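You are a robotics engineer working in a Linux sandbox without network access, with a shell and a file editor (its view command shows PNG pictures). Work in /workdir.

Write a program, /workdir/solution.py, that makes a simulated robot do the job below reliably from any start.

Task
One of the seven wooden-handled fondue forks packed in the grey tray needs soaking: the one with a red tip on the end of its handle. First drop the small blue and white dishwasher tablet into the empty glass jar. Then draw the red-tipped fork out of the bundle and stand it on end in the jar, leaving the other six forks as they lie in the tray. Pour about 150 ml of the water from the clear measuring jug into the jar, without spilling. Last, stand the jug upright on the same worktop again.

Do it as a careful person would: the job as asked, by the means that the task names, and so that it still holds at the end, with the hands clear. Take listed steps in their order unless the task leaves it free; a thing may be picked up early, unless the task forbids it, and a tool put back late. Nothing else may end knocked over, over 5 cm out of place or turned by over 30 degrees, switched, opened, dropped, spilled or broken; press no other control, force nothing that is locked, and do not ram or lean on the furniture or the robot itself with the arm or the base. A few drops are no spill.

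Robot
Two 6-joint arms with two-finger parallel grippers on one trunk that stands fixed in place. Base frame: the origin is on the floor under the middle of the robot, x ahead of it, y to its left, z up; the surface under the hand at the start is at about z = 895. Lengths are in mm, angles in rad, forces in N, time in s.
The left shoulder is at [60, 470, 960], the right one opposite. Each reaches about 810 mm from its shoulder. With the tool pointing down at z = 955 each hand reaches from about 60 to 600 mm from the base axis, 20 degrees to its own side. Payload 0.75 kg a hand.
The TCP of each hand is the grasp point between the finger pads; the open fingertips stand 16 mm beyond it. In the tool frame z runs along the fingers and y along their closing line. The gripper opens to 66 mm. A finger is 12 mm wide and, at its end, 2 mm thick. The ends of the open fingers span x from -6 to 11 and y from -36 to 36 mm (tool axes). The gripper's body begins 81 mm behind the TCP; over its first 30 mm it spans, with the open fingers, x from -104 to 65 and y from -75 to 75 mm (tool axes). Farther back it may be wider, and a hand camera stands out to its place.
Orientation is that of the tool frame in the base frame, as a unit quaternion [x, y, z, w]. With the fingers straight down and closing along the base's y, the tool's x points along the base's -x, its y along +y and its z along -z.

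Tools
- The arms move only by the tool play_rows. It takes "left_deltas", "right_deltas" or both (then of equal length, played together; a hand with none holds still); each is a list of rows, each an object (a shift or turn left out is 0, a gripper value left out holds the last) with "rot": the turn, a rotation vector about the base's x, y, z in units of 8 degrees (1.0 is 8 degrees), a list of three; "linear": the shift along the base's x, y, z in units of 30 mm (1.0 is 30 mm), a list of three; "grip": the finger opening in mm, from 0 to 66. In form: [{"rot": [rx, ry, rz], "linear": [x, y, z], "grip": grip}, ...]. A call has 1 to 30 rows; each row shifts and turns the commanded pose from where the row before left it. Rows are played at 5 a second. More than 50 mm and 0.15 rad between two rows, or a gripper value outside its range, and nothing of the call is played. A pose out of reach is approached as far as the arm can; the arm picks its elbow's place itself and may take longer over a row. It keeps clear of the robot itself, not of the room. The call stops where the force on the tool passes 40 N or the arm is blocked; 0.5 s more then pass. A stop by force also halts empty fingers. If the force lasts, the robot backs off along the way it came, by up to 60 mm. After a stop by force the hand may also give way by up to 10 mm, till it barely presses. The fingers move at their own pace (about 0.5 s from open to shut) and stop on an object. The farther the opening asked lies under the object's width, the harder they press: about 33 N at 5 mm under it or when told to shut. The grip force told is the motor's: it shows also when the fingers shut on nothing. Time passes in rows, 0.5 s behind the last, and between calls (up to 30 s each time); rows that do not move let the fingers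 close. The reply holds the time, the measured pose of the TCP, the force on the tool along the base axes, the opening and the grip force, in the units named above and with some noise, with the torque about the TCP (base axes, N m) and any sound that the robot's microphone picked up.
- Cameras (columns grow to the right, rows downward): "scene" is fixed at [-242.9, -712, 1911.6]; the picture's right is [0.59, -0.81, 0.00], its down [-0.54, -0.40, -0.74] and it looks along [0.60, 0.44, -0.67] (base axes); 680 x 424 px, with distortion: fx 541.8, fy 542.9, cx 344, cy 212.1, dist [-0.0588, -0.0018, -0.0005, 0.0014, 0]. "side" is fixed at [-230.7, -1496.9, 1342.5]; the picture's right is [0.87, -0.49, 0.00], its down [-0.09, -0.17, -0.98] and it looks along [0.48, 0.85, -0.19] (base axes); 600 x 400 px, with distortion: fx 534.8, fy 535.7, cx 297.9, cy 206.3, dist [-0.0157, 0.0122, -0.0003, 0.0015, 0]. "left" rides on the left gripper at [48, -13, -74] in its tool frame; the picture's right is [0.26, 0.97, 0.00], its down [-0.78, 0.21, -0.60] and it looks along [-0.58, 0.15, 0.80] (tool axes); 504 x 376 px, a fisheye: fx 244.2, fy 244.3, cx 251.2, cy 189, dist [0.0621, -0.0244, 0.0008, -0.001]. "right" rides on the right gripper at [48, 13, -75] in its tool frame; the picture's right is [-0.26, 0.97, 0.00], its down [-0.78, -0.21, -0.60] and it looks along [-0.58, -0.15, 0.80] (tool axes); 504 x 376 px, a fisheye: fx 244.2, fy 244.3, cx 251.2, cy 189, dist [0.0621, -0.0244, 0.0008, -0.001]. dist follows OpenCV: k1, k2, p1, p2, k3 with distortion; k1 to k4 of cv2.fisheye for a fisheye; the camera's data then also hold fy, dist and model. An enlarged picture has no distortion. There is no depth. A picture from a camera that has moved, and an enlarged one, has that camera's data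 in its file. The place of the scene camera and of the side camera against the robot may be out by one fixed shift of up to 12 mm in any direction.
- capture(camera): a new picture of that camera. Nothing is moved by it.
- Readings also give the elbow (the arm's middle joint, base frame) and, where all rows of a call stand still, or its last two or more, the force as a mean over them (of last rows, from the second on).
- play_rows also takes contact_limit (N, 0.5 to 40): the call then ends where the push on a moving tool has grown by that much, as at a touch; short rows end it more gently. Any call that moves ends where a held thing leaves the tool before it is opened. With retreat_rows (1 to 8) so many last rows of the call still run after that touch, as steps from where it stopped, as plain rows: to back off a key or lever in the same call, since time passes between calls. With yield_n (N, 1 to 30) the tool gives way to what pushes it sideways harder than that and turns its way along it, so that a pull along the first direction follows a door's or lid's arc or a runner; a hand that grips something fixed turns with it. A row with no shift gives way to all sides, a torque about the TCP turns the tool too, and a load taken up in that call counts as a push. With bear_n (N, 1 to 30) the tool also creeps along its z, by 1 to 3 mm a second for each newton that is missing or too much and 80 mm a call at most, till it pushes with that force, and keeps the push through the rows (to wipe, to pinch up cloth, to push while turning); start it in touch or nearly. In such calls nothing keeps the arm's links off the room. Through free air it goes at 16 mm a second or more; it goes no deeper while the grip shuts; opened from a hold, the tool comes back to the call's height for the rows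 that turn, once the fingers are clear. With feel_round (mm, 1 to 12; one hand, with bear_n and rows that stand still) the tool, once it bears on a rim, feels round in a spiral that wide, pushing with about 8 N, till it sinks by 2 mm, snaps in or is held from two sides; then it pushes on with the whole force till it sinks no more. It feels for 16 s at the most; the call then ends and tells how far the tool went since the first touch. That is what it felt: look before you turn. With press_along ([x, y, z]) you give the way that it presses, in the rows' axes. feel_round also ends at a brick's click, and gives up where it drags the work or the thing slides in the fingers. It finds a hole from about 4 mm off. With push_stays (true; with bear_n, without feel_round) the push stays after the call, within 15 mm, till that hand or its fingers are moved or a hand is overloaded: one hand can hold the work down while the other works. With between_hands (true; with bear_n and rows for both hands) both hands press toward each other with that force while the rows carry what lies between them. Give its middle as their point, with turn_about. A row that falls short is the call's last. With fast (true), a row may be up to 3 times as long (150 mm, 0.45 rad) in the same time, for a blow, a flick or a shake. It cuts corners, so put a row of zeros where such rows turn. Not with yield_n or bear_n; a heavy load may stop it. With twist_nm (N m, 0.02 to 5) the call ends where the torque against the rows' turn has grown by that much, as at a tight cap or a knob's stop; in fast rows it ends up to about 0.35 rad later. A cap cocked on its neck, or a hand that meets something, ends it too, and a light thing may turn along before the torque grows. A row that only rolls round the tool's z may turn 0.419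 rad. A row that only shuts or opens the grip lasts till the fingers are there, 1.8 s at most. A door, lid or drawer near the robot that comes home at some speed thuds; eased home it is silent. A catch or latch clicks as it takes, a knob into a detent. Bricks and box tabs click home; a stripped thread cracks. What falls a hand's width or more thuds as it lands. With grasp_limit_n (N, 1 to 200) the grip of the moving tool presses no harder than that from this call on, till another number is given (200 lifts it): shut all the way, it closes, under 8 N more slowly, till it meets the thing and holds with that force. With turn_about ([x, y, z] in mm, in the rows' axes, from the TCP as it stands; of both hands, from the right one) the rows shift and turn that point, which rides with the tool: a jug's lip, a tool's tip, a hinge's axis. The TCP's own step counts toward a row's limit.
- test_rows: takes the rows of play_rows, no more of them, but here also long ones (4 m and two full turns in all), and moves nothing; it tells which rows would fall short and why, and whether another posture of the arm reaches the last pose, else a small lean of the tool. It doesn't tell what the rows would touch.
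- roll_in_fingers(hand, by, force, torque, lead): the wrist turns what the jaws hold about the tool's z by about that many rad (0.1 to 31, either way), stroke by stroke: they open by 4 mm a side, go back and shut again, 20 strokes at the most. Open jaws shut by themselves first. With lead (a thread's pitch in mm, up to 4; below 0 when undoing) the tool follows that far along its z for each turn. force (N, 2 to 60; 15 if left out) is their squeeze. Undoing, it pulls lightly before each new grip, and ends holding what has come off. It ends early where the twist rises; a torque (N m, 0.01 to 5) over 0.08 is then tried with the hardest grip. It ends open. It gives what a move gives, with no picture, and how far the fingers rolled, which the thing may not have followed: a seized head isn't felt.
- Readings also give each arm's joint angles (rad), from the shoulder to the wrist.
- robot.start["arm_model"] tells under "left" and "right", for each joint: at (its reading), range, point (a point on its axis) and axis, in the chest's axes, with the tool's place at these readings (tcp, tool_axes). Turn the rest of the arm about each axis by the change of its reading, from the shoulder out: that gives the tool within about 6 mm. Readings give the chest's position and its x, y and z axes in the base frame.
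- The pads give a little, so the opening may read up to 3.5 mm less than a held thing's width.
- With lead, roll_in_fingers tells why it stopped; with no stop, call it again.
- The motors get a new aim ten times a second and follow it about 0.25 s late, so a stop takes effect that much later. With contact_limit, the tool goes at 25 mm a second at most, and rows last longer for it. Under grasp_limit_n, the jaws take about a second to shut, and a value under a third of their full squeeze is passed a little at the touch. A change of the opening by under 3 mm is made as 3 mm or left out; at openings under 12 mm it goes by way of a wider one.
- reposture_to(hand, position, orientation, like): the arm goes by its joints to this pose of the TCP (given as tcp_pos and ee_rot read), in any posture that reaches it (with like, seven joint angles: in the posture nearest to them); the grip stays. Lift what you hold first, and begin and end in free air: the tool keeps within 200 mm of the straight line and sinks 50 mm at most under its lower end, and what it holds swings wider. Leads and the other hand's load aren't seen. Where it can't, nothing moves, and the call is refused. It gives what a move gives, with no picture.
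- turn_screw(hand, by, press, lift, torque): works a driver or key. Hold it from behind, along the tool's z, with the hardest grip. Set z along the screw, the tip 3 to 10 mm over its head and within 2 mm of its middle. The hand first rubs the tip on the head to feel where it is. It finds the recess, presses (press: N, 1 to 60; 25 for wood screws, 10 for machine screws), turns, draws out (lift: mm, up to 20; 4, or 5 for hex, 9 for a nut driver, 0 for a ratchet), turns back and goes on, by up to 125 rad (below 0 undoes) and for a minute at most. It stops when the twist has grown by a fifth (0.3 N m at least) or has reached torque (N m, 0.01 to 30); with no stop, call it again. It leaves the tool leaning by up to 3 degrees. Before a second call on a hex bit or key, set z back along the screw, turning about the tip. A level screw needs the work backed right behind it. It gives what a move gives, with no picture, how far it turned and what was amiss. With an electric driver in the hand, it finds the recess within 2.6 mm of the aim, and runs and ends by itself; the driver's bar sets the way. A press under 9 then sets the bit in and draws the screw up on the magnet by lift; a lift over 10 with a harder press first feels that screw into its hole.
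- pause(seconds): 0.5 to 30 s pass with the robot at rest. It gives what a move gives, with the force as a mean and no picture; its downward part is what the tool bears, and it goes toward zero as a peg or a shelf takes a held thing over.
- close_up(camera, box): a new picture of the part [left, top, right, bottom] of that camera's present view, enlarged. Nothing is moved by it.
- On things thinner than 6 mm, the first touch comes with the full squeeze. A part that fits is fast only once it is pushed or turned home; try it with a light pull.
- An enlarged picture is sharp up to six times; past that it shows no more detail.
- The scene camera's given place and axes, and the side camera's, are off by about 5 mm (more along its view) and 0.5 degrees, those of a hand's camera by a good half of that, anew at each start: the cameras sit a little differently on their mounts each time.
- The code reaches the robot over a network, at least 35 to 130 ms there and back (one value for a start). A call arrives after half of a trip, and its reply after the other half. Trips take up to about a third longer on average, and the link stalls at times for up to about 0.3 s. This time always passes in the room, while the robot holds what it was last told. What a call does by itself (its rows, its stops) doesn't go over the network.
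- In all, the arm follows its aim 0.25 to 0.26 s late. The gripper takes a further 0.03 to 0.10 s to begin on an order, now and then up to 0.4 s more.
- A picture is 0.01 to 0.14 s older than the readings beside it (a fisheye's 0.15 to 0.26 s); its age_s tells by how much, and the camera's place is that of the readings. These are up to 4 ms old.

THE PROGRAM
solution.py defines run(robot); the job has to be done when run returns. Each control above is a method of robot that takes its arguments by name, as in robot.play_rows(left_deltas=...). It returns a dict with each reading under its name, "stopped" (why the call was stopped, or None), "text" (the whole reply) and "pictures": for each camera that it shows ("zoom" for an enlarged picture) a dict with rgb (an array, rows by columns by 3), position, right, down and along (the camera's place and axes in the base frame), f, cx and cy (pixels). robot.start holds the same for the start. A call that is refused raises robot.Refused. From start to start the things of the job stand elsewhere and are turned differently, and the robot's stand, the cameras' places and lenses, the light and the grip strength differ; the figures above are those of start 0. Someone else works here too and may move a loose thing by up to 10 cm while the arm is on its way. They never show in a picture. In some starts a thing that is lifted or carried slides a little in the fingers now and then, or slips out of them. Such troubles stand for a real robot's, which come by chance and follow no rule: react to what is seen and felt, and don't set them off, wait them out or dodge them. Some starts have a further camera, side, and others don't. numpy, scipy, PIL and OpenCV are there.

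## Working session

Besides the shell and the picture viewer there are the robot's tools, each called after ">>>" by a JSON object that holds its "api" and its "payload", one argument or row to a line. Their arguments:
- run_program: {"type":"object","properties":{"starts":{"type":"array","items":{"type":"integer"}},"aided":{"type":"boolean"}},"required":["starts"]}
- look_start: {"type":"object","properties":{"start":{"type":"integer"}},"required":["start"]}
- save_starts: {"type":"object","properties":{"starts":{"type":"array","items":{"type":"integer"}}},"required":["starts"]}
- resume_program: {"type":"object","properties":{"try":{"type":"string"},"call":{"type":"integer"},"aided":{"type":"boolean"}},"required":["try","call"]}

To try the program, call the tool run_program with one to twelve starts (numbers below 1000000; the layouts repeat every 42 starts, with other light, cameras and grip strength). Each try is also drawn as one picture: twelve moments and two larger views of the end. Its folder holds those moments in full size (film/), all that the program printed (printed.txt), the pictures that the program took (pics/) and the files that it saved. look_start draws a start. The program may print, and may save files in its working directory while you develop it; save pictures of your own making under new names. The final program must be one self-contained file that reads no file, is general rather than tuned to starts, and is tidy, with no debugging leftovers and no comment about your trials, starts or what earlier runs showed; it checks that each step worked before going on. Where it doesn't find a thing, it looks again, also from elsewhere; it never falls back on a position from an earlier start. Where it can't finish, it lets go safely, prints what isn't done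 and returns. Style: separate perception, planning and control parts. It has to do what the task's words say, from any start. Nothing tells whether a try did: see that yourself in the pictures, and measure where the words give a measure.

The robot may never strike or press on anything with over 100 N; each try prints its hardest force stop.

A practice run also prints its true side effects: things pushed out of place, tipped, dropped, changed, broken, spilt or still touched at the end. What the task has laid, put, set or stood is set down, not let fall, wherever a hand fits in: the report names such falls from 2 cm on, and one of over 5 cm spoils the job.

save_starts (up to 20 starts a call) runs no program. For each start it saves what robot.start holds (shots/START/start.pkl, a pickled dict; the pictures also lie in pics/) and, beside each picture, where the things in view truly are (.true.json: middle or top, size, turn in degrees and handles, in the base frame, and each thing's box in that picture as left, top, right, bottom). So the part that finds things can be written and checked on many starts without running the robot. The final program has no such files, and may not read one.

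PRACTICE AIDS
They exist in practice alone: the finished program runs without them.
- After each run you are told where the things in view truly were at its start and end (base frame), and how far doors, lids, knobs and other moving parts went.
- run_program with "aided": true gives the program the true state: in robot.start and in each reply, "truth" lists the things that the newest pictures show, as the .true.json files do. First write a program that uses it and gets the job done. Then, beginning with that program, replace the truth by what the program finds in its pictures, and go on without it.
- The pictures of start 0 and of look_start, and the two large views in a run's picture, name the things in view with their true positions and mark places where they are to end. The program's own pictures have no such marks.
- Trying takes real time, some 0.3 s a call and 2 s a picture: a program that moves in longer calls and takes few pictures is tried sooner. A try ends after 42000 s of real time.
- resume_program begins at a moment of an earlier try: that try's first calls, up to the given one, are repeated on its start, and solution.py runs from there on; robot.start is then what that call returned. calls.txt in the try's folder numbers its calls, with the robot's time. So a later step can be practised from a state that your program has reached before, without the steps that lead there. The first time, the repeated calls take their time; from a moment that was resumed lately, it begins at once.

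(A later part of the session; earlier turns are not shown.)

View /workdir/out/m.png

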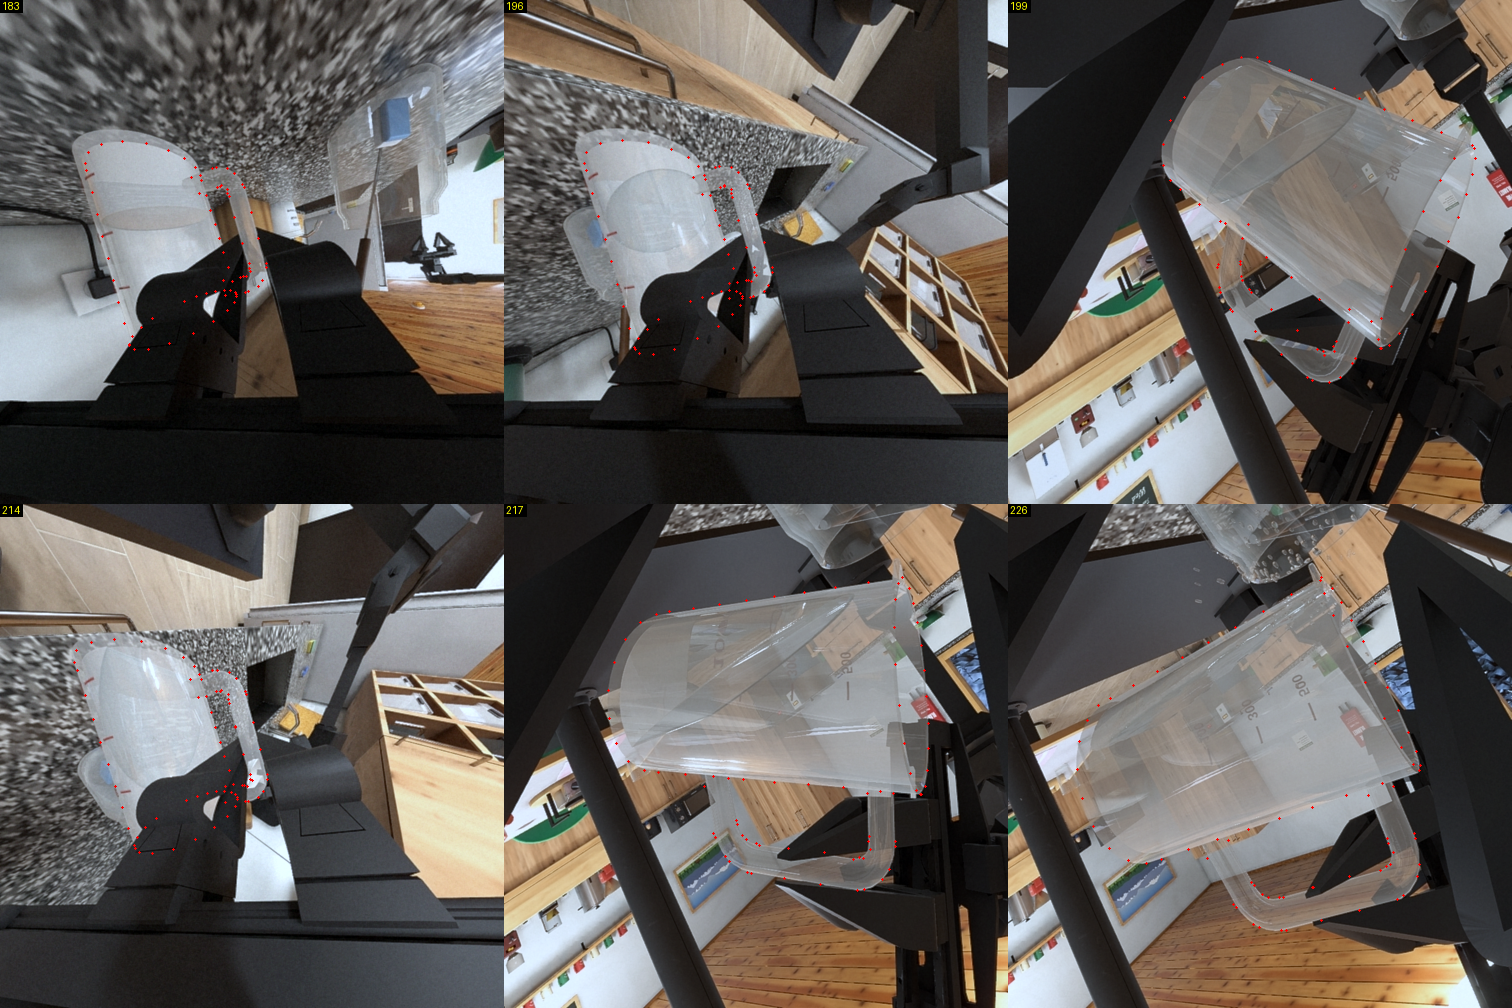

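```bash
cd /workdir && ls && wc -l parts/*.py dev/*.py exp/*.py
```

```text
__pycache__
dev
exp
out
parts
pics
runs
shots
solution.py
start0
   243 parts/a_geometry.py
    83 parts/b_outline.py
   202 parts/c_worktop.py
   312 parts/d_things.py
    52 parts/e_water.py
   169 parts/f_space.py
   283 parts/g_plans.py
    64 parts/h_posts.py
   150 parts/m_arm.py
   118 parts/n_eyes.py
   340 parts/p_job.py
     9 dev/calls.py
    54 dev/env.py
    16 dev/mont.py
     7 dev/pics.py
    18 dev/plot.py
    42 dev/rec.py
    23 dev/replay.py
    14 dev/sub.py
    16 dev/summ.py
    14 dev/summ2.py
    15 dev/t1.py
    45 dev/t_ba.py
    15 dev/t_cab.py
    32 dev/t_cal.py
    15 dev/t_find.py
    29 dev/t_fing.py
    39 dev/t_fing2.py
    35 dev/t_fric.py
    20 dev/t_grain.py
    13 dev/t_hand.py
    11 dev/t_kin.py
    37 dev/t_lag.py
    66 dev/t_loc.py
    18 dev/t_lv0.py
    18 dev/t_lv1.py
    17 dev/t_lv2.py
    26 dev/t_lv3.py
    34 dev/t_model.py
    15 dev/t_model2.py
    18 dev/t_model3.py
    23 dev/t_model4.py
     8 dev/t_p2.py
    17 dev/t_plan.py
    19 dev/t_post.py
    22 dev/t_prof.py
     9 dev/t_survey.py
    23 dev/t_true.py
    13 dev/t_v.py
    13 dev/t_w.py
    24 dev/t_wire.py
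    19 dev/t_wire2.py
    24 exp/base.py
    49 exp/collect.py
    14 exp/e1.py
    24 exp/e2.py
    40 exp/e3.py
    38 exp/e3h.py
     3 exp/e4.py
     7 exp/e5.py
    13 exp/e6.py
     9 exp/e7.py
    13 exp/e8.py
    18 exp/fric.py
    21 exp/prof.py
    41 exp/survey.py
    16 exp/truth.py
  3267 total
```

```bash
cd /workdir && cat parts/p_job.py
```

```text
# ======================================================================================
# Control: the job, step by step
# ======================================================================================

WANTED = 150.0  # ml
ATTEMPTS = 4
MOVED = 12.0  # a thing farther than this from where it was seen has been moved


def need(value, trouble):
    if value is None:
        raise Trouble(trouble)
    return value


class Job:
    def __init__(self, robot):
        self.arms = [Arm(robot, side) for side in ("right", "left")]
        self.eyes = Eyes(robot, self.arms)
        self.scene = None
        self.water = None  # ml in the jug

    # ---- moving

    def travel(self, arm, goal, opening, held=NO_BALLS, grip=None):
        """Go to joint angles or a pose by a free way."""
        q = goal if goal.ndim == 1 else arm.kinematics.solve(goal)
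        path = None if np.isnan(q).any() else self.scene.space(arm, opening, held).joint_route(arm.q, q)
        arm.follow(need(path, f"the {arm.side} arm finds no free way"), grip=grip)

    def park(self, arm):
        q = Eyes.posture(arm, *Eyes.PARK)
        if np.abs(q - arm.q).max() > 0.1:
            self.travel(arm, q, 66, grip=66)

    # ---- looking

    def take_in(self, cameras):
        """Make the scene anew from pictures of the whole worktop."""
        views = [TopView(camera) for camera in cameras]
        jar, jug = find_vessels(cameras, views)
        need(jar, "the jar and the jug are not both to be seen")
        self.scene = Scene(self.arms, *covered_cells(views, Room.CELL), find_tablet(cameras), find_fork(cameras), jar, jug)
        self.scene.tablet_in_jar, self.scene.fork_in_jar = tablet_in(jar, cameras), standing_fork(jar, cameras)
        level = jug_level(jug, cameras)
        self.water = self.water if level is None else jug_volume(level)
        print("found", [None if T is None else T[:3, 3].round(1).tolist() for T in (self.scene.tablet, self.scene.fork, jar, jug)], round(yaw_of(jug) / DEG), self.water)  #DBG

    def look_over(self):
        """Find all things again, from above and with both hands."""
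        for arm in self.arms:
            self.park(arm)
        cameras = self.eyes.whole_worktop()
        for arm in self.arms:
            for *place, _ in Eyes.SURVEY:
                q = Eyes.posture(arm, *place)
                if self.scene.space(arm, 66).clearance(q[None])[0] > 25:
                    self.travel(arm, q, 66)
                    cameras += self.eyes.from_hand(arm)
            self.park(arm)
        self.take_in(cameras)

    def post(self, worker, poses, held, sights, across=None):
        """Bring the free hand to where it can watch the worker at the jar; returns its arm."""
        q = need(plan_post(self.scene, worker, poses, held, sights, across), "the jar cannot be watched from anywhere")
        self.travel(self.scene.other(worker), q, 66)
        return self.scene.other(worker)

    def look_at_jar(self, watcher):
        """Find the jar anew; tells how far it is from where it was thought to be."""
        scene, last = self.scene, self.scene.jar
        centre = apply(last, 65 * Z)
        cameras = self.eyes.from_hand(watcher, centre, 100) + self.eyes.from_above(centre, 190)
        scene.jar = need(refind_vessel(jar_outline, last, scene.jug, cameras), "the jar is not to be seen")
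        return apart(scene.jar, last)

    # ---- the tablet

    def take_tablet(self):
        """The arm that holds the tablet, or None if that failed."""
        scene = self.scene
        tablet = need(scene.tablet, "no tablet is to be seen")
        arm, grasp, width = need(plan_tablet(scene), "the tablet is out of reach")
        self.park(scene.other(arm))
        self.travel(arm, shifted(tablet @ grasp, 90 * Z), width + 16, grip=width + 16)
        arm.straight(backed(tablet @ grasp, 60))
        for back in (24, 0):
            seen = find_tablet(self.eyes.from_hand(arm, tablet[:3, 3], 50), near=tablet[:3, 3], within=MOVED)
            if seen is None:
                break
            print("   tablet", arm.side, width, (seen - tablet)[:2, 3].round(1))  #DBG
            tablet = standing(*seen[:2, 3], yaw_of(tablet) + wrap(2 * (yaw_of(seen) - yaw_of(tablet))) / 2)
            G = backed(tablet @ grasp, back)
            arm.creep(G, G[:3, 2], 12)
        else:
            print("   at", difference(arm.pose, G)[:3].round(1), arm.force)  #DBG
            arm.grip(0, 15)
        arm.straight(shifted(arm.pose, 90 * Z))
        print("   opening", arm.opening)  #DBG
        return arm if width - 6 < arm.opening < width + 4 else None

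    def release_tablet(self, arm):
        """Let go of the tablet in the jar's mouth; tells where it then lies in the jar, or None."""
        scene, held = self.scene, balls([PAD], 22)
        for _ in range(ATTEMPTS):
            self.park(scene.other(arm))
            R = need(plan_drop(scene, arm), "the jar is out of reach")
            poses = drop_poses(scene.jar, R)
            self.travel(arm, poses[0], arm.opening, held)
            watcher = self.post(arm, poses, held, poses[:, :3, 3])
            if self.look_at_jar(watcher) > MOVED:
                continue
            over, inside = drop_poses(scene.jar, R)
            arm.creep(inside, -Z, 20, 3)
            if self.look_at_jar(watcher) < 8:
                arm.grip(arm.opening + 9)
                arm.straight(over)
                return tablet_in(scene.jar, self.eyes.from_hand(watcher, apply(scene.jar, 30 * Z), 70))
            arm.straight(over)
        raise Trouble("the jar does not stay in its place")

    def drop_tablet(self):
        for _ in range(ATTEMPTS):
            arm = self.take_tablet()
            self.scene.tablet_in_jar = None if arm is None else self.release_tablet(arm)
            if self.scene.tablet_in_jar is None:
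                self.look_over()
            if self.scene.tablet_in_jar is not None:
                print("   in jar", self.scene.tablet_in_jar.round(1))  #DBG
                return
        raise Trouble("the tablet is not in the jar")

    # ---- the fork

    def footholds(self):
        scene = self.scene
        pourers = find_pourers(scene)
        plan = plan_pour(scene, pourers, 1.0)
        if plan is None:
            restaged = copy.copy(scene)
            restaged.jug = (plan_restaging(scene, pourers) or [scene.jug])[-1]
            plan = plan_pour(restaged, pourers, 0.0)
        return footholds(plan[2] if plan else 0.0, scene.tablet_in_jar)

    def take_fork(self, holds):
        """The arm that holds the fork and its grasp, or None if that failed."""
        scene = self.scene
        fork = need(scene.fork, "no red-tipped fork is to be seen")
        arm, grasp = need(plan_fork(scene, holds), "the fork is out of reach")
        self.park(scene.other(arm))
        view = fork_poses(fork, grasp)[0]
        self.travel(arm, shifted(view, 30 * Z), FORK_OPENING, grip=FORK_OPENING)
        arm.straight(view)
        for stage in ("over", "down", "shut"):
            seen = find_fork(self.eyes.from_hand(arm, apply(fork, 40 * Z), 60))
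            if seen is None or apart(seen, fork) > (MOVED if stage == "over" else 5):
                break
            print("   fork", stage, arm.side, round(np.arccos(grasp[2, 2]) / DEG), difference(seen, fork).round(2), (difference(arm.pose, seen @ grasp)[:3] @ seen[:3, :3]).round(1), arm.force)  #DBG
            fork = seen
            _, over, G = fork_poses(fork, grasp)
            if stage == "over":
                arm.straight(shifted(over, 14 * Z), speed=40)
                arm.creep(over, -Z, 7, 1.2)
            elif stage == "down" and arm.creep(G, -Z, 5, 1.5) > 4:
                break
        else:
            arm.grip(0)
        arm.creep(shifted(arm.pose, 24 * Z), Z, 8, 3)
        arm.straight(shifted(arm.pose, 86 * Z))
        print("   opening", arm.opening)  #DBG
        return (arm, grasp) if 4 < arm.opening < 13 else None

    def grasp_of_fork(self, arm, grasp, watcher):
        """How the hand holds the fork now."""
        fork = arm.pose @ inverse(grasp)
        cameras = self.eyes.from_hand(arm, apply(fork, 45 * Z), 60, trim=False)
        cameras += self.eyes.from_hand(watcher, apply(fork, 60 * Z), 80)
        seen = need(held_fork(fork, cameras), "the red tip is not to be seen in the fingers")
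        print("   held", (apply(inverse(fork) @ seen, [[0, 0, 0], [0, 0, FORK_LENGTH]]) - [[0, 0, 0], [0, 0, FORK_LENGTH]]).round(1).tolist())  #DBG
        return inverse(seen) @ arm.pose

    def release_fork(self, arm, grasp, holds):
        scene = self.scene
        for _ in range(ATTEMPTS):
            self.park(scene.other(arm))
            score, poses = plan_standing(scene, arm, grasp, holds)
            if not np.isfinite(score):
                raise Trouble("the fork cannot be brought over the jar")
            held, last, forks = placed(inverse(grasp), FORK_BALLS), scene.jar, poses[:4] @ inverse(grasp)
            self.travel(arm, poses[0], 10, held)
            sights = np.concatenate([apply(fork, np.outer([0, 50, 100], Z)) for fork in forks[[0, 3]]])
            watcher = self.post(arm, poses, held, sights)
            grasp = self.grasp_of_fork(arm, grasp, watcher)
            if self.look_at_jar(watcher) < MOVED:
                break
        else:
            raise Trouble("the jar does not stay in its place")
        entry, mouth, middle, down = [shifted(fork, (scene.jar - last)[:3, 3]) @ grasp for fork in forks]
        arm.settle(entry, 2.5)
        arm.straight(mouth, speed=40)
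        arm.straight(middle, speed=40)
        arm.settle(middle, 3, 2)
        arm.straight(shifted(down, 12 * Z), speed=30)
        arm.creep(down, -Z, 6, 2.5)
        print("   down", difference(arm.pose, down)[:3].round(1), "prongs", (apply(arm.pose @ inverse(grasp), FORK_LENGTH * Z) - scene.jar[:3, 3]).round(1))  #DBG
        arm.grip(FORK_OPENING)
        arm.grip(44)
        arm.straight(backed(down, 45), speed=40)
        scene.fork_in_jar = inverse(scene.jar) @ down @ inverse(grasp)
        self.park(arm)
        centre = apply(scene.jar, 170 * Z)
        return standing_fork(scene.jar, self.eyes.from_hand(watcher, centre, 130) + self.eyes.from_above(centre, 130))

    def stand_fork(self):
        for _ in range(ATTEMPTS):
            holds = self.footholds()
            taken = self.take_fork(holds)
            if taken is not None:
                self.scene.fork_in_jar = self.release_fork(*taken, holds)
            if self.scene.fork_in_jar is None:
                self.look_over()
            if self.scene.fork_in_jar is not None:
                print("   stands", self.scene.fork_in_jar[:3, 3].round())  #DBG
                return
        raise Trouble("the fork does not stand in the jar")

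    # ---- the jug

    def look_at_jug(self, arm, jug):
        cameras = self.eyes.from_hand(arm, apply(jug, [-30, 0, 70]), 100)
        seen, evidence = fit_thing(jug_outline, jug, cameras, (4, 4, 0), (0, 0, 0.08), (8, 4, 2))
        print("   jug", arm.side, round(evidence, 2), (difference(seen, jug) * [1, 1, 1, 57, 57, 57]).round(1))  #DBG
        return seen if evidence > 0.6 and apart(seen, jug) < MOVED else None

    def grasp_of_jug(self, arm, grasp, watcher):
        """How the hand holds the jug now."""
        jug = arm.pose @ inverse(grasp)
        cameras = self.eyes.from_hand(watcher, apply(jug, [-20, 0, 70]), 105, trim=watcher is not arm)
        seen, evidence = fit_thing(jug_outline, jug, cameras, 2.5, 0.08, (10, 5, 2), about=grasp[:3, 3])
        print("   held", watcher.side, round(evidence, 2), (difference(inverse(jug) @ seen, np.eye(4)) * [1, 1, 1, 57, 57, 57]).round(1), "tilt", round(np.arccos(seen[2, 2]) / DEG, 1))  #DBG
        return inverse(seen) @ arm.pose

    def take_jug(self, arm, grasp, opening):
        """Lift the jug; tells how the hand then holds it, or None if that failed."""
        scene = self.scene
        self.park(scene.other(arm))
        self.travel(arm, backed(scene.jug @ grasp, 65), opening, grip=opening)
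        for back in (30, 0, None):
            seen = self.look_at_jug(arm, scene.jug)
            if seen is None:
                arm.straight(backed(scene.jug @ grasp, 65))
                return None
            scene.jug = seen
            if back is not None:
                G = backed(scene.jug @ grasp, back)
                arm.creep(G, G[:3, 2], 12, 2)
        print("   opening", arm.grip(0))  #DBG
        arm.creep(shifted(G, 25 * Z), Z, 12, 4)
        grasp = self.grasp_of_jug(arm, grasp, arm)
        arm.straight(shifted(scene.jug, CARRY_HEIGHT * Z) @ grasp)
        return grasp

    def carry_jug(self, arm, grasp, goal):
        jug = arm.pose @ inverse(grasp)
        upright = pose(rotation(yaw_of(jug) * Z), jug[:3, 3])
        arm.follow(need(carrying_route(self.scene, arm, grasp, upright, goal), "the jug finds no free way"), 130, 0.45)

    def set_jug_down(self, arm, grasp, opening, place):
        scene = self.scene
        self.park(scene.other(arm))
        self.carry_jug(arm, grasp, shifted(place, CARRY_HEIGHT * Z))
        arm.straight(shifted(place, 30 * Z) @ grasp)
        grasp = self.grasp_of_jug(arm, grasp, arm)
        arm.settle(shifted(place, 20 * Z) @ grasp, 3)
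        print("   down", arm.creep(shifted(place, -4 * Z) @ grasp, -Z, 5, 3))  #DBG
        self.grasp_of_jug(arm, grasp, arm)  #DBG
        arm.grip(opening)
        scene.jug = place
        G = backed(arm.pose, 65)
        arm.creep(G, -G[:3, 2], 16, 4)
        scene.jug = need(self.look_at_jug(arm, place), "the jug does not stand where it was set down")

    def tip(self, arm, grasp, direction, tilt, turn_speed):
        """Turn the jug about its lip to a tilt."""
        now = np.arccos((arm.pose @ inverse(grasp))[2, 2])
        tilts = np.linspace(now, tilt, int(abs(tilt - now) / 0.05) + 2)[1:]
        arm.follow(arm.joints_along([pouring_pose(self.scene.jar, direction, t) @ grasp for t in tilts]), 150, turn_speed)

    def pour(self, arm, grasp, direction):
        scene = self.scene
        ready = brim_tilt(self.water) - 8 * DEG
        self.carry_jug(arm, grasp, pouring_pose(scene.jar, direction, 0))
        jugs = np.array([pouring_pose(scene.jar, direction, tilt * DEG) for tilt in (0, 30, 55, 70, 88)])
        sights = apply(jugs[2], [(48, 0, 140), (-48, 0, 140), (43, 0, 0), (-43, 0, 0), (45, 0, 70), (-45, 0, 70)])
        watcher = self.post(arm, jugs @ grasp, placed(inverse(grasp), JUG_BALLS), sights, direction)
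        print("   post", watcher.side, (apply(watcher.pose @ watcher.mount, [0, 0, 0]) - scene.jar[:3, 3]).round())  #DBG
        self.look_at_jar(watcher)
        for tilt in (30 * DEG, ready - 8 * DEG, ready):
            self.tip(arm, grasp, direction, tilt, 0.3)
            self.grasp_of_jug(arm, grasp, arm)  #DBG
            grasp = self.grasp_of_jug(arm, grasp, watcher)
            arm.settle(pouring_pose(scene.jar, direction, tilt) @ grasp, 2.5)
        self.look_at_jar(watcher)
        end = brim_tilt(self.water - WANTED) + 1.5 * DEG
        print("   water", self.water, "ready", ready / DEG, "end", end / DEG, "[%d]" % len(self.eyes.robot.log))  #DBG
        self.tip(arm, grasp, direction, end, 0.3)
        arm.wait(2)
        jug = arm.pose @ inverse(grasp); print("   read tilt", np.arccos(jug[2, 2]) / DEG, "lip", (apply(jug, JUG_LIP) - apply(scene.jar, JAR_HEIGHT * Z)).round(1))  #DBG
        self.grasp_of_jug(arm, grasp, watcher)  #DBG
        self.tip(arm, grasp, direction, ready, 0.5)
        for k in range(2): arm.wait(4); self.eyes.from_hand(watcher, apply(scene.jar, 30 * Z), 65)  #DBG
        self.tip(arm, grasp, direction, 0, 0.4)
        return self.grasp_of_jug(arm, grasp, arm)

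    def fill_jar(self):
        for _ in range(ATTEMPTS + 2):
            scene = self.scene
            pourers = find_pourers(scene)
            plan = plan_pour(scene, pourers, 1.0)
            restaging = None if plan else plan_restaging(scene, pourers)
            if restaging is not None:
                arm, grasp, opening, place = restaging
                print("   restage", arm.side, grasp[:3, 3].round(), place[:2, 3], round(yaw_of(place) / DEG), "[%d]" % len(self.eyes.robot.log))  #DBG
            else:
                arm, grasp, direction = need(plan or plan_pour(scene, pourers, 0.0), "the jug is out of reach")
                opening, place = HANDLE_OPENING, scene.jug
                print("   pour", arm.side, grasp[:3, 3].round(), round(direction / DEG), "[%d]" % len(self.eyes.robot.log))  #DBG
            grasp = self.take_jug(arm, grasp, opening)
            if grasp is None:
                self.look_over()
                continue
            if restaging is None:
                grasp = self.pour(arm, grasp, direction)
            self.set_jug_down(arm, grasp, opening, place)
            if restaging is None:
                self.park(arm)
                return
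        raise Trouble("the jug could not be taken")
```

```bash
cd /workdir && cat parts/a_geometry.py parts/b_outline.py
```

```text
import copy

import cv2
import numpy as np
from scipy import ndimage, optimize
from scipy.sparse import csgraph
from scipy.spatial.transform import Rotation

# ======================================================================================
# Geometry: poses are 4 x 4 matrices, lengths mm, angles rad
# ======================================================================================

X, Y, Z = np.eye(3)
DEG = np.pi / 180


def unit(v):
    v = np.asarray(v, float)
    return v / np.linalg.norm(v, axis=-1, keepdims=True)


def wrap(a):
    return (a + np.pi) % (2 * np.pi) - np.pi


def heading(yaw):
    return np.array([np.cos(yaw), np.sin(yaw), 0.0])


def rotation(vector):
    return cv2.Rodrigues(np.asarray(vector, float).reshape(3, 1))[0]


def rotvec(R):
    return Rotation.from_matrix(R).as_rotvec()


def pose(R=None, p=(0, 0, 0)):
    T = np.eye(4)
    if R is not None:
        T[:3, :3] = R
    T[:3, 3] = p
    return T


def inverse(T):
    return pose(T[:3, :3].T, -T[:3, :3].T @ T[:3, 3])


def apply(T, points):
    return np.asarray(points, float) @ T[:3, :3].T + T[:3, 3]


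def shifted(T, shift):
    return pose(T[:3, :3], T[:3, 3] + shift)


def turned(T, vector, about):
    R = rotation(vector)
    return pose(R @ T[:3, :3], about + R @ (T[:3, 3] - about))


def nudged(T, six):
    """T shifted by six[:3] and turned about its own origin by six[3:], in the outer axes."""
    return pose(rotation(six[3:]) @ T[:3, :3], T[:3, 3] + six[:3])


def difference(A, B):
    """The six numbers that nudge B into A."""
    return np.r_[A[:3, 3] - B[:3, 3], rotvec(A[:3, :3] @ B[:3, :3].T)]


def apart(A, B):
    return np.linalg.norm(A[:3, 3] - B[:3, 3])


def between(A, B, t):
    return nudged(A, t * difference(B, A))


def tool_axes(along, closing):
    """The tool's rotation with its fingers along one direction and closing near another."""
    z = unit(along)
    y = unit(closing - (closing @ z) * z)
    return np.column_stack([np.cross(y, z), y, z])


def tool_facing(yaw, lean):
    """Fingers down and leaning out towards yaw, with the camera looking that way."""
    return tool_axes(np.sin(lean) * heading(yaw) - np.cos(lean) * Z, heading(yaw + np.pi / 2))


class Kinematics:
    """One arm: waist, shoulder, elbow and a spherical wrist, measured off the robot's arm model."""

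    def __init__(self, model, chest):
        used = [0, 1, 3, 4, 5, 6]
        point = np.array(model["point"])[used] + chest
        axis = np.array(model["axis"])[used]
        at = np.array(model["at"])[used]
        self.sign = np.array([1, 0, 0, 1, 0, 1]) * np.sign(axis[0, 2]) + np.array([0, 1, 1, 0, 1, 0])
        self.low, self.high = np.array(model["range"])[used].T
        self.shoulder = point[1]
        upper, fore = point[2] - point[1], point[4] - point[2]
        self.upper, self.fore = np.linalg.norm(upper), np.linalg.norm(fore)
        self.hand = np.linalg.norm(np.array(model["tcp"]) + chest - point[4])
        out = heading(at[0] * self.sign[0])
        self.upper_zero = np.arctan2(upper @ out, upper[2]) - at[1]
        self.fore_zero = np.arctan2(fore @ out, fore[2]) - at[1] - at[2]

    def from_reading(self, angles):
        return np.array(angles, float)[[0, 1, 3, 4, 5, 6]] * self.sign

    def to_reading(self, q):
        return [float(a) for a in np.insert(q * self.sign, 2, 0.0)]

    @staticmethod
    def about(axis, angle):
        c, s = np.cos(angle), np.sin(angle)
        R = np.zeros(np.shape(angle) + (3, 3))
        i, j = (axis + 1) % 3, (axis + 2) % 3
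        R[..., axis, axis], R[..., i, i], R[..., j, j], R[..., i, j], R[..., j, i] = 1, c, c, -s, s
        return R

    def chain(self, q):
        """Elbow, wrist, tool pose and joint axes for joint angles of shape (..., 6)."""
        q = np.asarray(q, float)
        waist = self.about(2, q[..., 0])
        upper = waist @ self.about(1, q[..., 1] + self.upper_zero)
        fore = waist @ self.about(1, q[..., 1] + q[..., 2] + self.fore_zero)
        rolled = fore @ self.about(2, q[..., 3])
        R = rolled @ self.about(1, q[..., 4]) @ self.about(2, q[..., 5])
        elbow = self.shoulder + self.upper * upper[..., 2]
        wrist = elbow + self.fore * fore[..., 2]
        T = np.zeros(q.shape[:-1] + (4, 4))
        T[..., :3, :3], T[..., :3, 3], T[..., 3, 3] = R, wrist + self.hand * R[..., 2], 1
        axes = np.stack([waist[..., 2], waist[..., 1], waist[..., 1], fore[..., 2], rolled[..., 1], R[..., 2]], -2)
        return elbow, wrist, T, axes

    def forward(self, q):
        return self.chain(q)[2]

    def solve(self, T, flip=False):
        """Elbow-up joint angles for poses (..., 4, 4); NaN where the wrist is out of reach."""
        R = T[..., :3, :3]
        w = T[..., :3, 3] - self.hand * R[..., 2] - self.shoulder
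        q = np.zeros(w.shape[:-1] + (6,))
        q[..., 0] = np.arctan2(w[..., 1], w[..., 0])
        d = np.linalg.norm(w, axis=-1)
        with np.errstate(invalid="ignore"):
            bend = np.arccos((d * d - self.upper ** 2 - self.fore ** 2) / (2 * self.upper * self.fore))
        lean = np.arccos(w[..., 2] / d) - np.arctan2(self.fore * np.sin(bend), self.upper + self.fore * np.cos(bend))
        q[..., 1] = lean - self.upper_zero
        q[..., 2] = lean + bend - self.fore_zero - q[..., 1]
        M = np.swapaxes(self.about(2, q[..., 0]) @ self.about(1, lean + bend), -1, -2) @ R
        s = -1 if flip else 1
        q[..., 3] = np.arctan2(s * M[..., 1, 2], s * M[..., 0, 2])
        q[..., 4] = s * np.arccos(np.clip(M[..., 2, 2], -1, 1))
        q[..., 5] = np.arctan2(s * M[..., 2, 1], -s * M[..., 2, 0])
        return q

    def track(self, poses, q):
        """Joint angles along poses (n, 4, 4), each nearest to the one before, beginning near q."""
        both = np.stack([self.solve(poses), self.solve(poses, flip=True)], 1)
        path = []
        for pair in both:
            steps = wrap(pair - q)
            q = q + steps[np.argmin(np.abs(steps).sum(1))]
            path.append(q)

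    def slack(self, q):
        """The least distance to a joint's end, in rad; negative where there is no solution."""
        room = np.minimum(q - self.low, self.high - q)
        room[..., 2] = np.minimum(room[..., 2], q[..., 2] + self.fore_zero - self.upper_zero)
        return np.nan_to_num(room.min(-1), nan=-1.0)


class Camera:
    """A picture with its lens and the pose of the camera that took it."""

    def __init__(self, shot):
        self.rgb = np.array(shot["rgb"], np.float32)
        axes = np.column_stack([shot["right"], shot["down"], shot["along"]])
        self.told = pose(Rotation.from_matrix(axes).as_matrix(), shot["position"])
        self.T = self.told.copy()
        self.focal = np.array([shot["f"], shot.get("fy", shot["f"])], float)
        self.centre = np.array([shot["cx"], shot["cy"]], float)
        self.fisheye = shot.get("model") == "fisheye"
        self.dist = np.array(shot.get("dist", np.zeros(5)), float)
        self.size = np.array(self.rgb.shape[1::-1])

    @property
    def position(self):
        return self.T[:3, 3]

    def _bend(self, theta):
        t, k = theta * theta, self.dist
        return theta * (1 + t * (k[0] + t * (k[1] + t * (k[2] + t * k[3]))))

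    def _distort(self, xy):
        x, y = xy[..., 0], xy[..., 1]
        k1, k2, p1, p2, k3 = self.dist
        r = np.minimum(x * x + y * y, 1.5)
        g = 1 + r * (k1 + r * (k2 + r * k3))
        return np.stack([x * g + 2 * p1 * x * y + p2 * (r + 2 * x * x), y * g + p1 * (r + 2 * y * y) + 2 * p2 * x * y], -1)

    def project(self, points, T=None):
        T = self.T if T is None else T
        c = (np.asarray(points, float) - T[:3, 3]) @ T[:3, :3]
        if self.fisheye:
            r = np.maximum(np.hypot(c[..., 0], c[..., 1]), 1e-9)
            xy = c[..., :2] * (self._bend(np.minimum(np.arctan2(r, c[..., 2]), 1.45)) / r)[..., None]
        else:
            xy = self._distort(c[..., :2] / np.maximum(c[..., 2:], 1e-3))
        return xy * self.focal + self.centre

    def own_rays(self, pixels):
        """Unit rays through pixels, in the camera's axes."""
        seen = (np.asarray(pixels, float) - self.centre) / self.focal
        if self.fisheye:
            r = np.maximum(np.linalg.norm(seen, axis=-1, keepdims=True), 1e-9)
            theta = r.copy()
            for _ in range(6):
                theta += r - self._bend(theta)
            return np.concatenate([seen / r * np.sin(theta), np.cos(theta)], -1)
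        xy = seen.copy()
        for _ in range(6):
            xy += seen - self._distort(xy)
        return unit(np.concatenate([xy, np.ones_like(xy[..., :1])], -1))

    def rays(self, pixels):
        return self.own_rays(pixels) @ self.T[:3, :3].T

    def on_level(self, pixels, z):
        d = self.rays(pixels)
        return self.position + d * ((z - self.position[2]) / np.minimum(d[..., 2], -1e-3))[..., None]

    def sees(self, pixels, margin=2):
        inside = np.all((pixels >= margin) & (pixels <= self.size - 1 - margin), -1)
        if self.fisheye:
            inside &= np.linalg.norm((pixels - self.centre) / self.focal, axis=-1) < 1.06
        return inside


# ======================================================================================
# Perception: fitting the outline of a known shape to pictures
# ======================================================================================


def sample(image, pixels):
    """The picture's values at pixels of any shape (..., 2)."""
    flat = np.asarray(pixels, np.float32).reshape(-1, 2)
    rows = np.resize(flat, (len(flat) // 1024 + 1, 1024, 2))
    values = cv2.remap(image, rows, None, cv2.INTER_LINEAR, borderMode=cv2.BORDER_REPLICATE)
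    return values.reshape((-1,) + image.shape[2:])[:len(flat)].reshape(pixels.shape[:-1] + image.shape[2:])


def strokes(points, length=None):
    """A polyline as short straight pieces, shape (n, 2, 3)."""
    points = np.asarray(points, float)
    if length:
        parts = [np.linspace(a, b, max(round(np.linalg.norm(b - a) / length), 1), endpoint=False)
                 for a, b in zip(points, points[1:])]
        points = np.concatenate(parts + [points[-1:]])
    return np.stack([points[:-1], points[1:]], 1)


def edge_evidence(camera, ends, offsets, depth):
    """How much the picture differs between the two sides of each stroke, moved sideways by offsets."""
    tangent = ends[:, 1] - ends[:, 0]
    normal = unit(tangent[:, ::-1] * [1, -1] + 1e-9)
    step = offsets[1] - offsets[0]
    n = max(int(round(depth / step)), 2)
    across = offsets[0] + (np.arange(len(offsets) + 2 * n - 1) - n + 0.5) * step
    along = np.linspace(0.04, 0.96, 12)
    pixels = (ends[:, None, None, 0] + across[None, :, None, None] * normal[:, None, None]
              + along[None, None, :, None] * tangent[:, None, None])
    values = sample(camera.rgb, pixels).astype(float)
    channels = np.stack([values.mean(-1), values[..., 0] - values[..., 2]], -1)
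    floor = np.array([3.0, 3.0]) ** 2
    sums = [np.cumsum(np.pad((channels ** k).mean(2), ((0, 0), (1, 0), (0, 0))), 1) for k in (1, 2)]
    mean, square = [(s[:, n:] - s[:, :-n]) / n for s in sums]
    spread = np.maximum(square - mean ** 2, 0) + floor
    both = (spread[:, n:] + spread[:, :-n]) / 2 + (mean[:, n:] - mean[:, :-n]) ** 2 / 4
    score = (np.log(both) - np.log(spread[:, n:] * spread[:, :-n]) / 2).sum(-1)
    score[~camera.sees(pixels[:, n:-n + 1, 6], 3)] = 0
    return score, normal


def fit_outline(outline, cameras, start, spread, reaches, depth=3.0):
    """Adjust the numbers of a shape till its outline lies on edges in the pictures.

    outline(numbers, camera) gives strokes in space; it is searched for within each of reaches
    (mm) in turn. Returns the numbers and the mean evidence under each picture's strokes.
    """
    start, spread = np.array(start, float), np.array(spread, float)
    numbers = start.copy()
    for reach in reaches:
        grid = np.linspace(-reach, reach, 2 * int(np.clip(reach * 3, 8, 30)) + 1)
        scores, slopes, owner = [], [], []
        for index, camera in enumerate(cameras):
            space = outline(numbers, camera)
            ends = camera.project(space)
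            scale = camera.focal[0] / np.median(np.linalg.norm(space[:, 0] - camera.position, axis=1))
            score, normal = edge_evidence(camera, ends, grid * scale, max(depth * scale, 2.5))
            moved = [camera.project(outline(numbers + 0.01 * d, camera)) - ends for d in np.diag(spread)]
            used = camera.sees(ends.mean(1), 4)
            slopes.append((np.einsum("pnek,nk->np", moved, normal) / (0.02 * scale))[used])
            scores.append(np.sqrt(np.maximum(score[used], 0)))
            owner.append(np.full(used.sum(), index))
        score, slope, owner = np.concatenate(scores), np.concatenate(slopes), np.concatenate(owner)
        if len(score) < 4:
            return numbers, np.zeros(len(cameras))
        step, drawn = np.zeros(len(start)), (numbers - start) / spread
        for width in np.repeat(np.geomspace(reach * 0.7, max(reach / 8, 0.5), 6), 4):
            near = np.exp(-0.5 * ((grid - (slope @ step)[:, None]) / width) ** 2)
            odds = near * np.exp(6 * np.minimum(score, 1.5))
            total = odds.sum(1) + 1e-9
            trust = total / (total + 20 * near.sum(1) + 1e-9) / max(width / 2, 0.5) ** 2
            aim = odds @ grid / total
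            step = np.linalg.solve((slope.T * trust) @ slope + np.eye(len(start)), (slope.T * trust) @ aim - drawn)
        numbers = numbers + step * spread
    near = np.abs(grid - (slope @ step)[:, None]) < 0.8
    under = (score * near).max(1)
    return numbers, np.array([under[owner == i].mean() if (owner == i).any() else 0.0 for i in range(len(cameras))])
```

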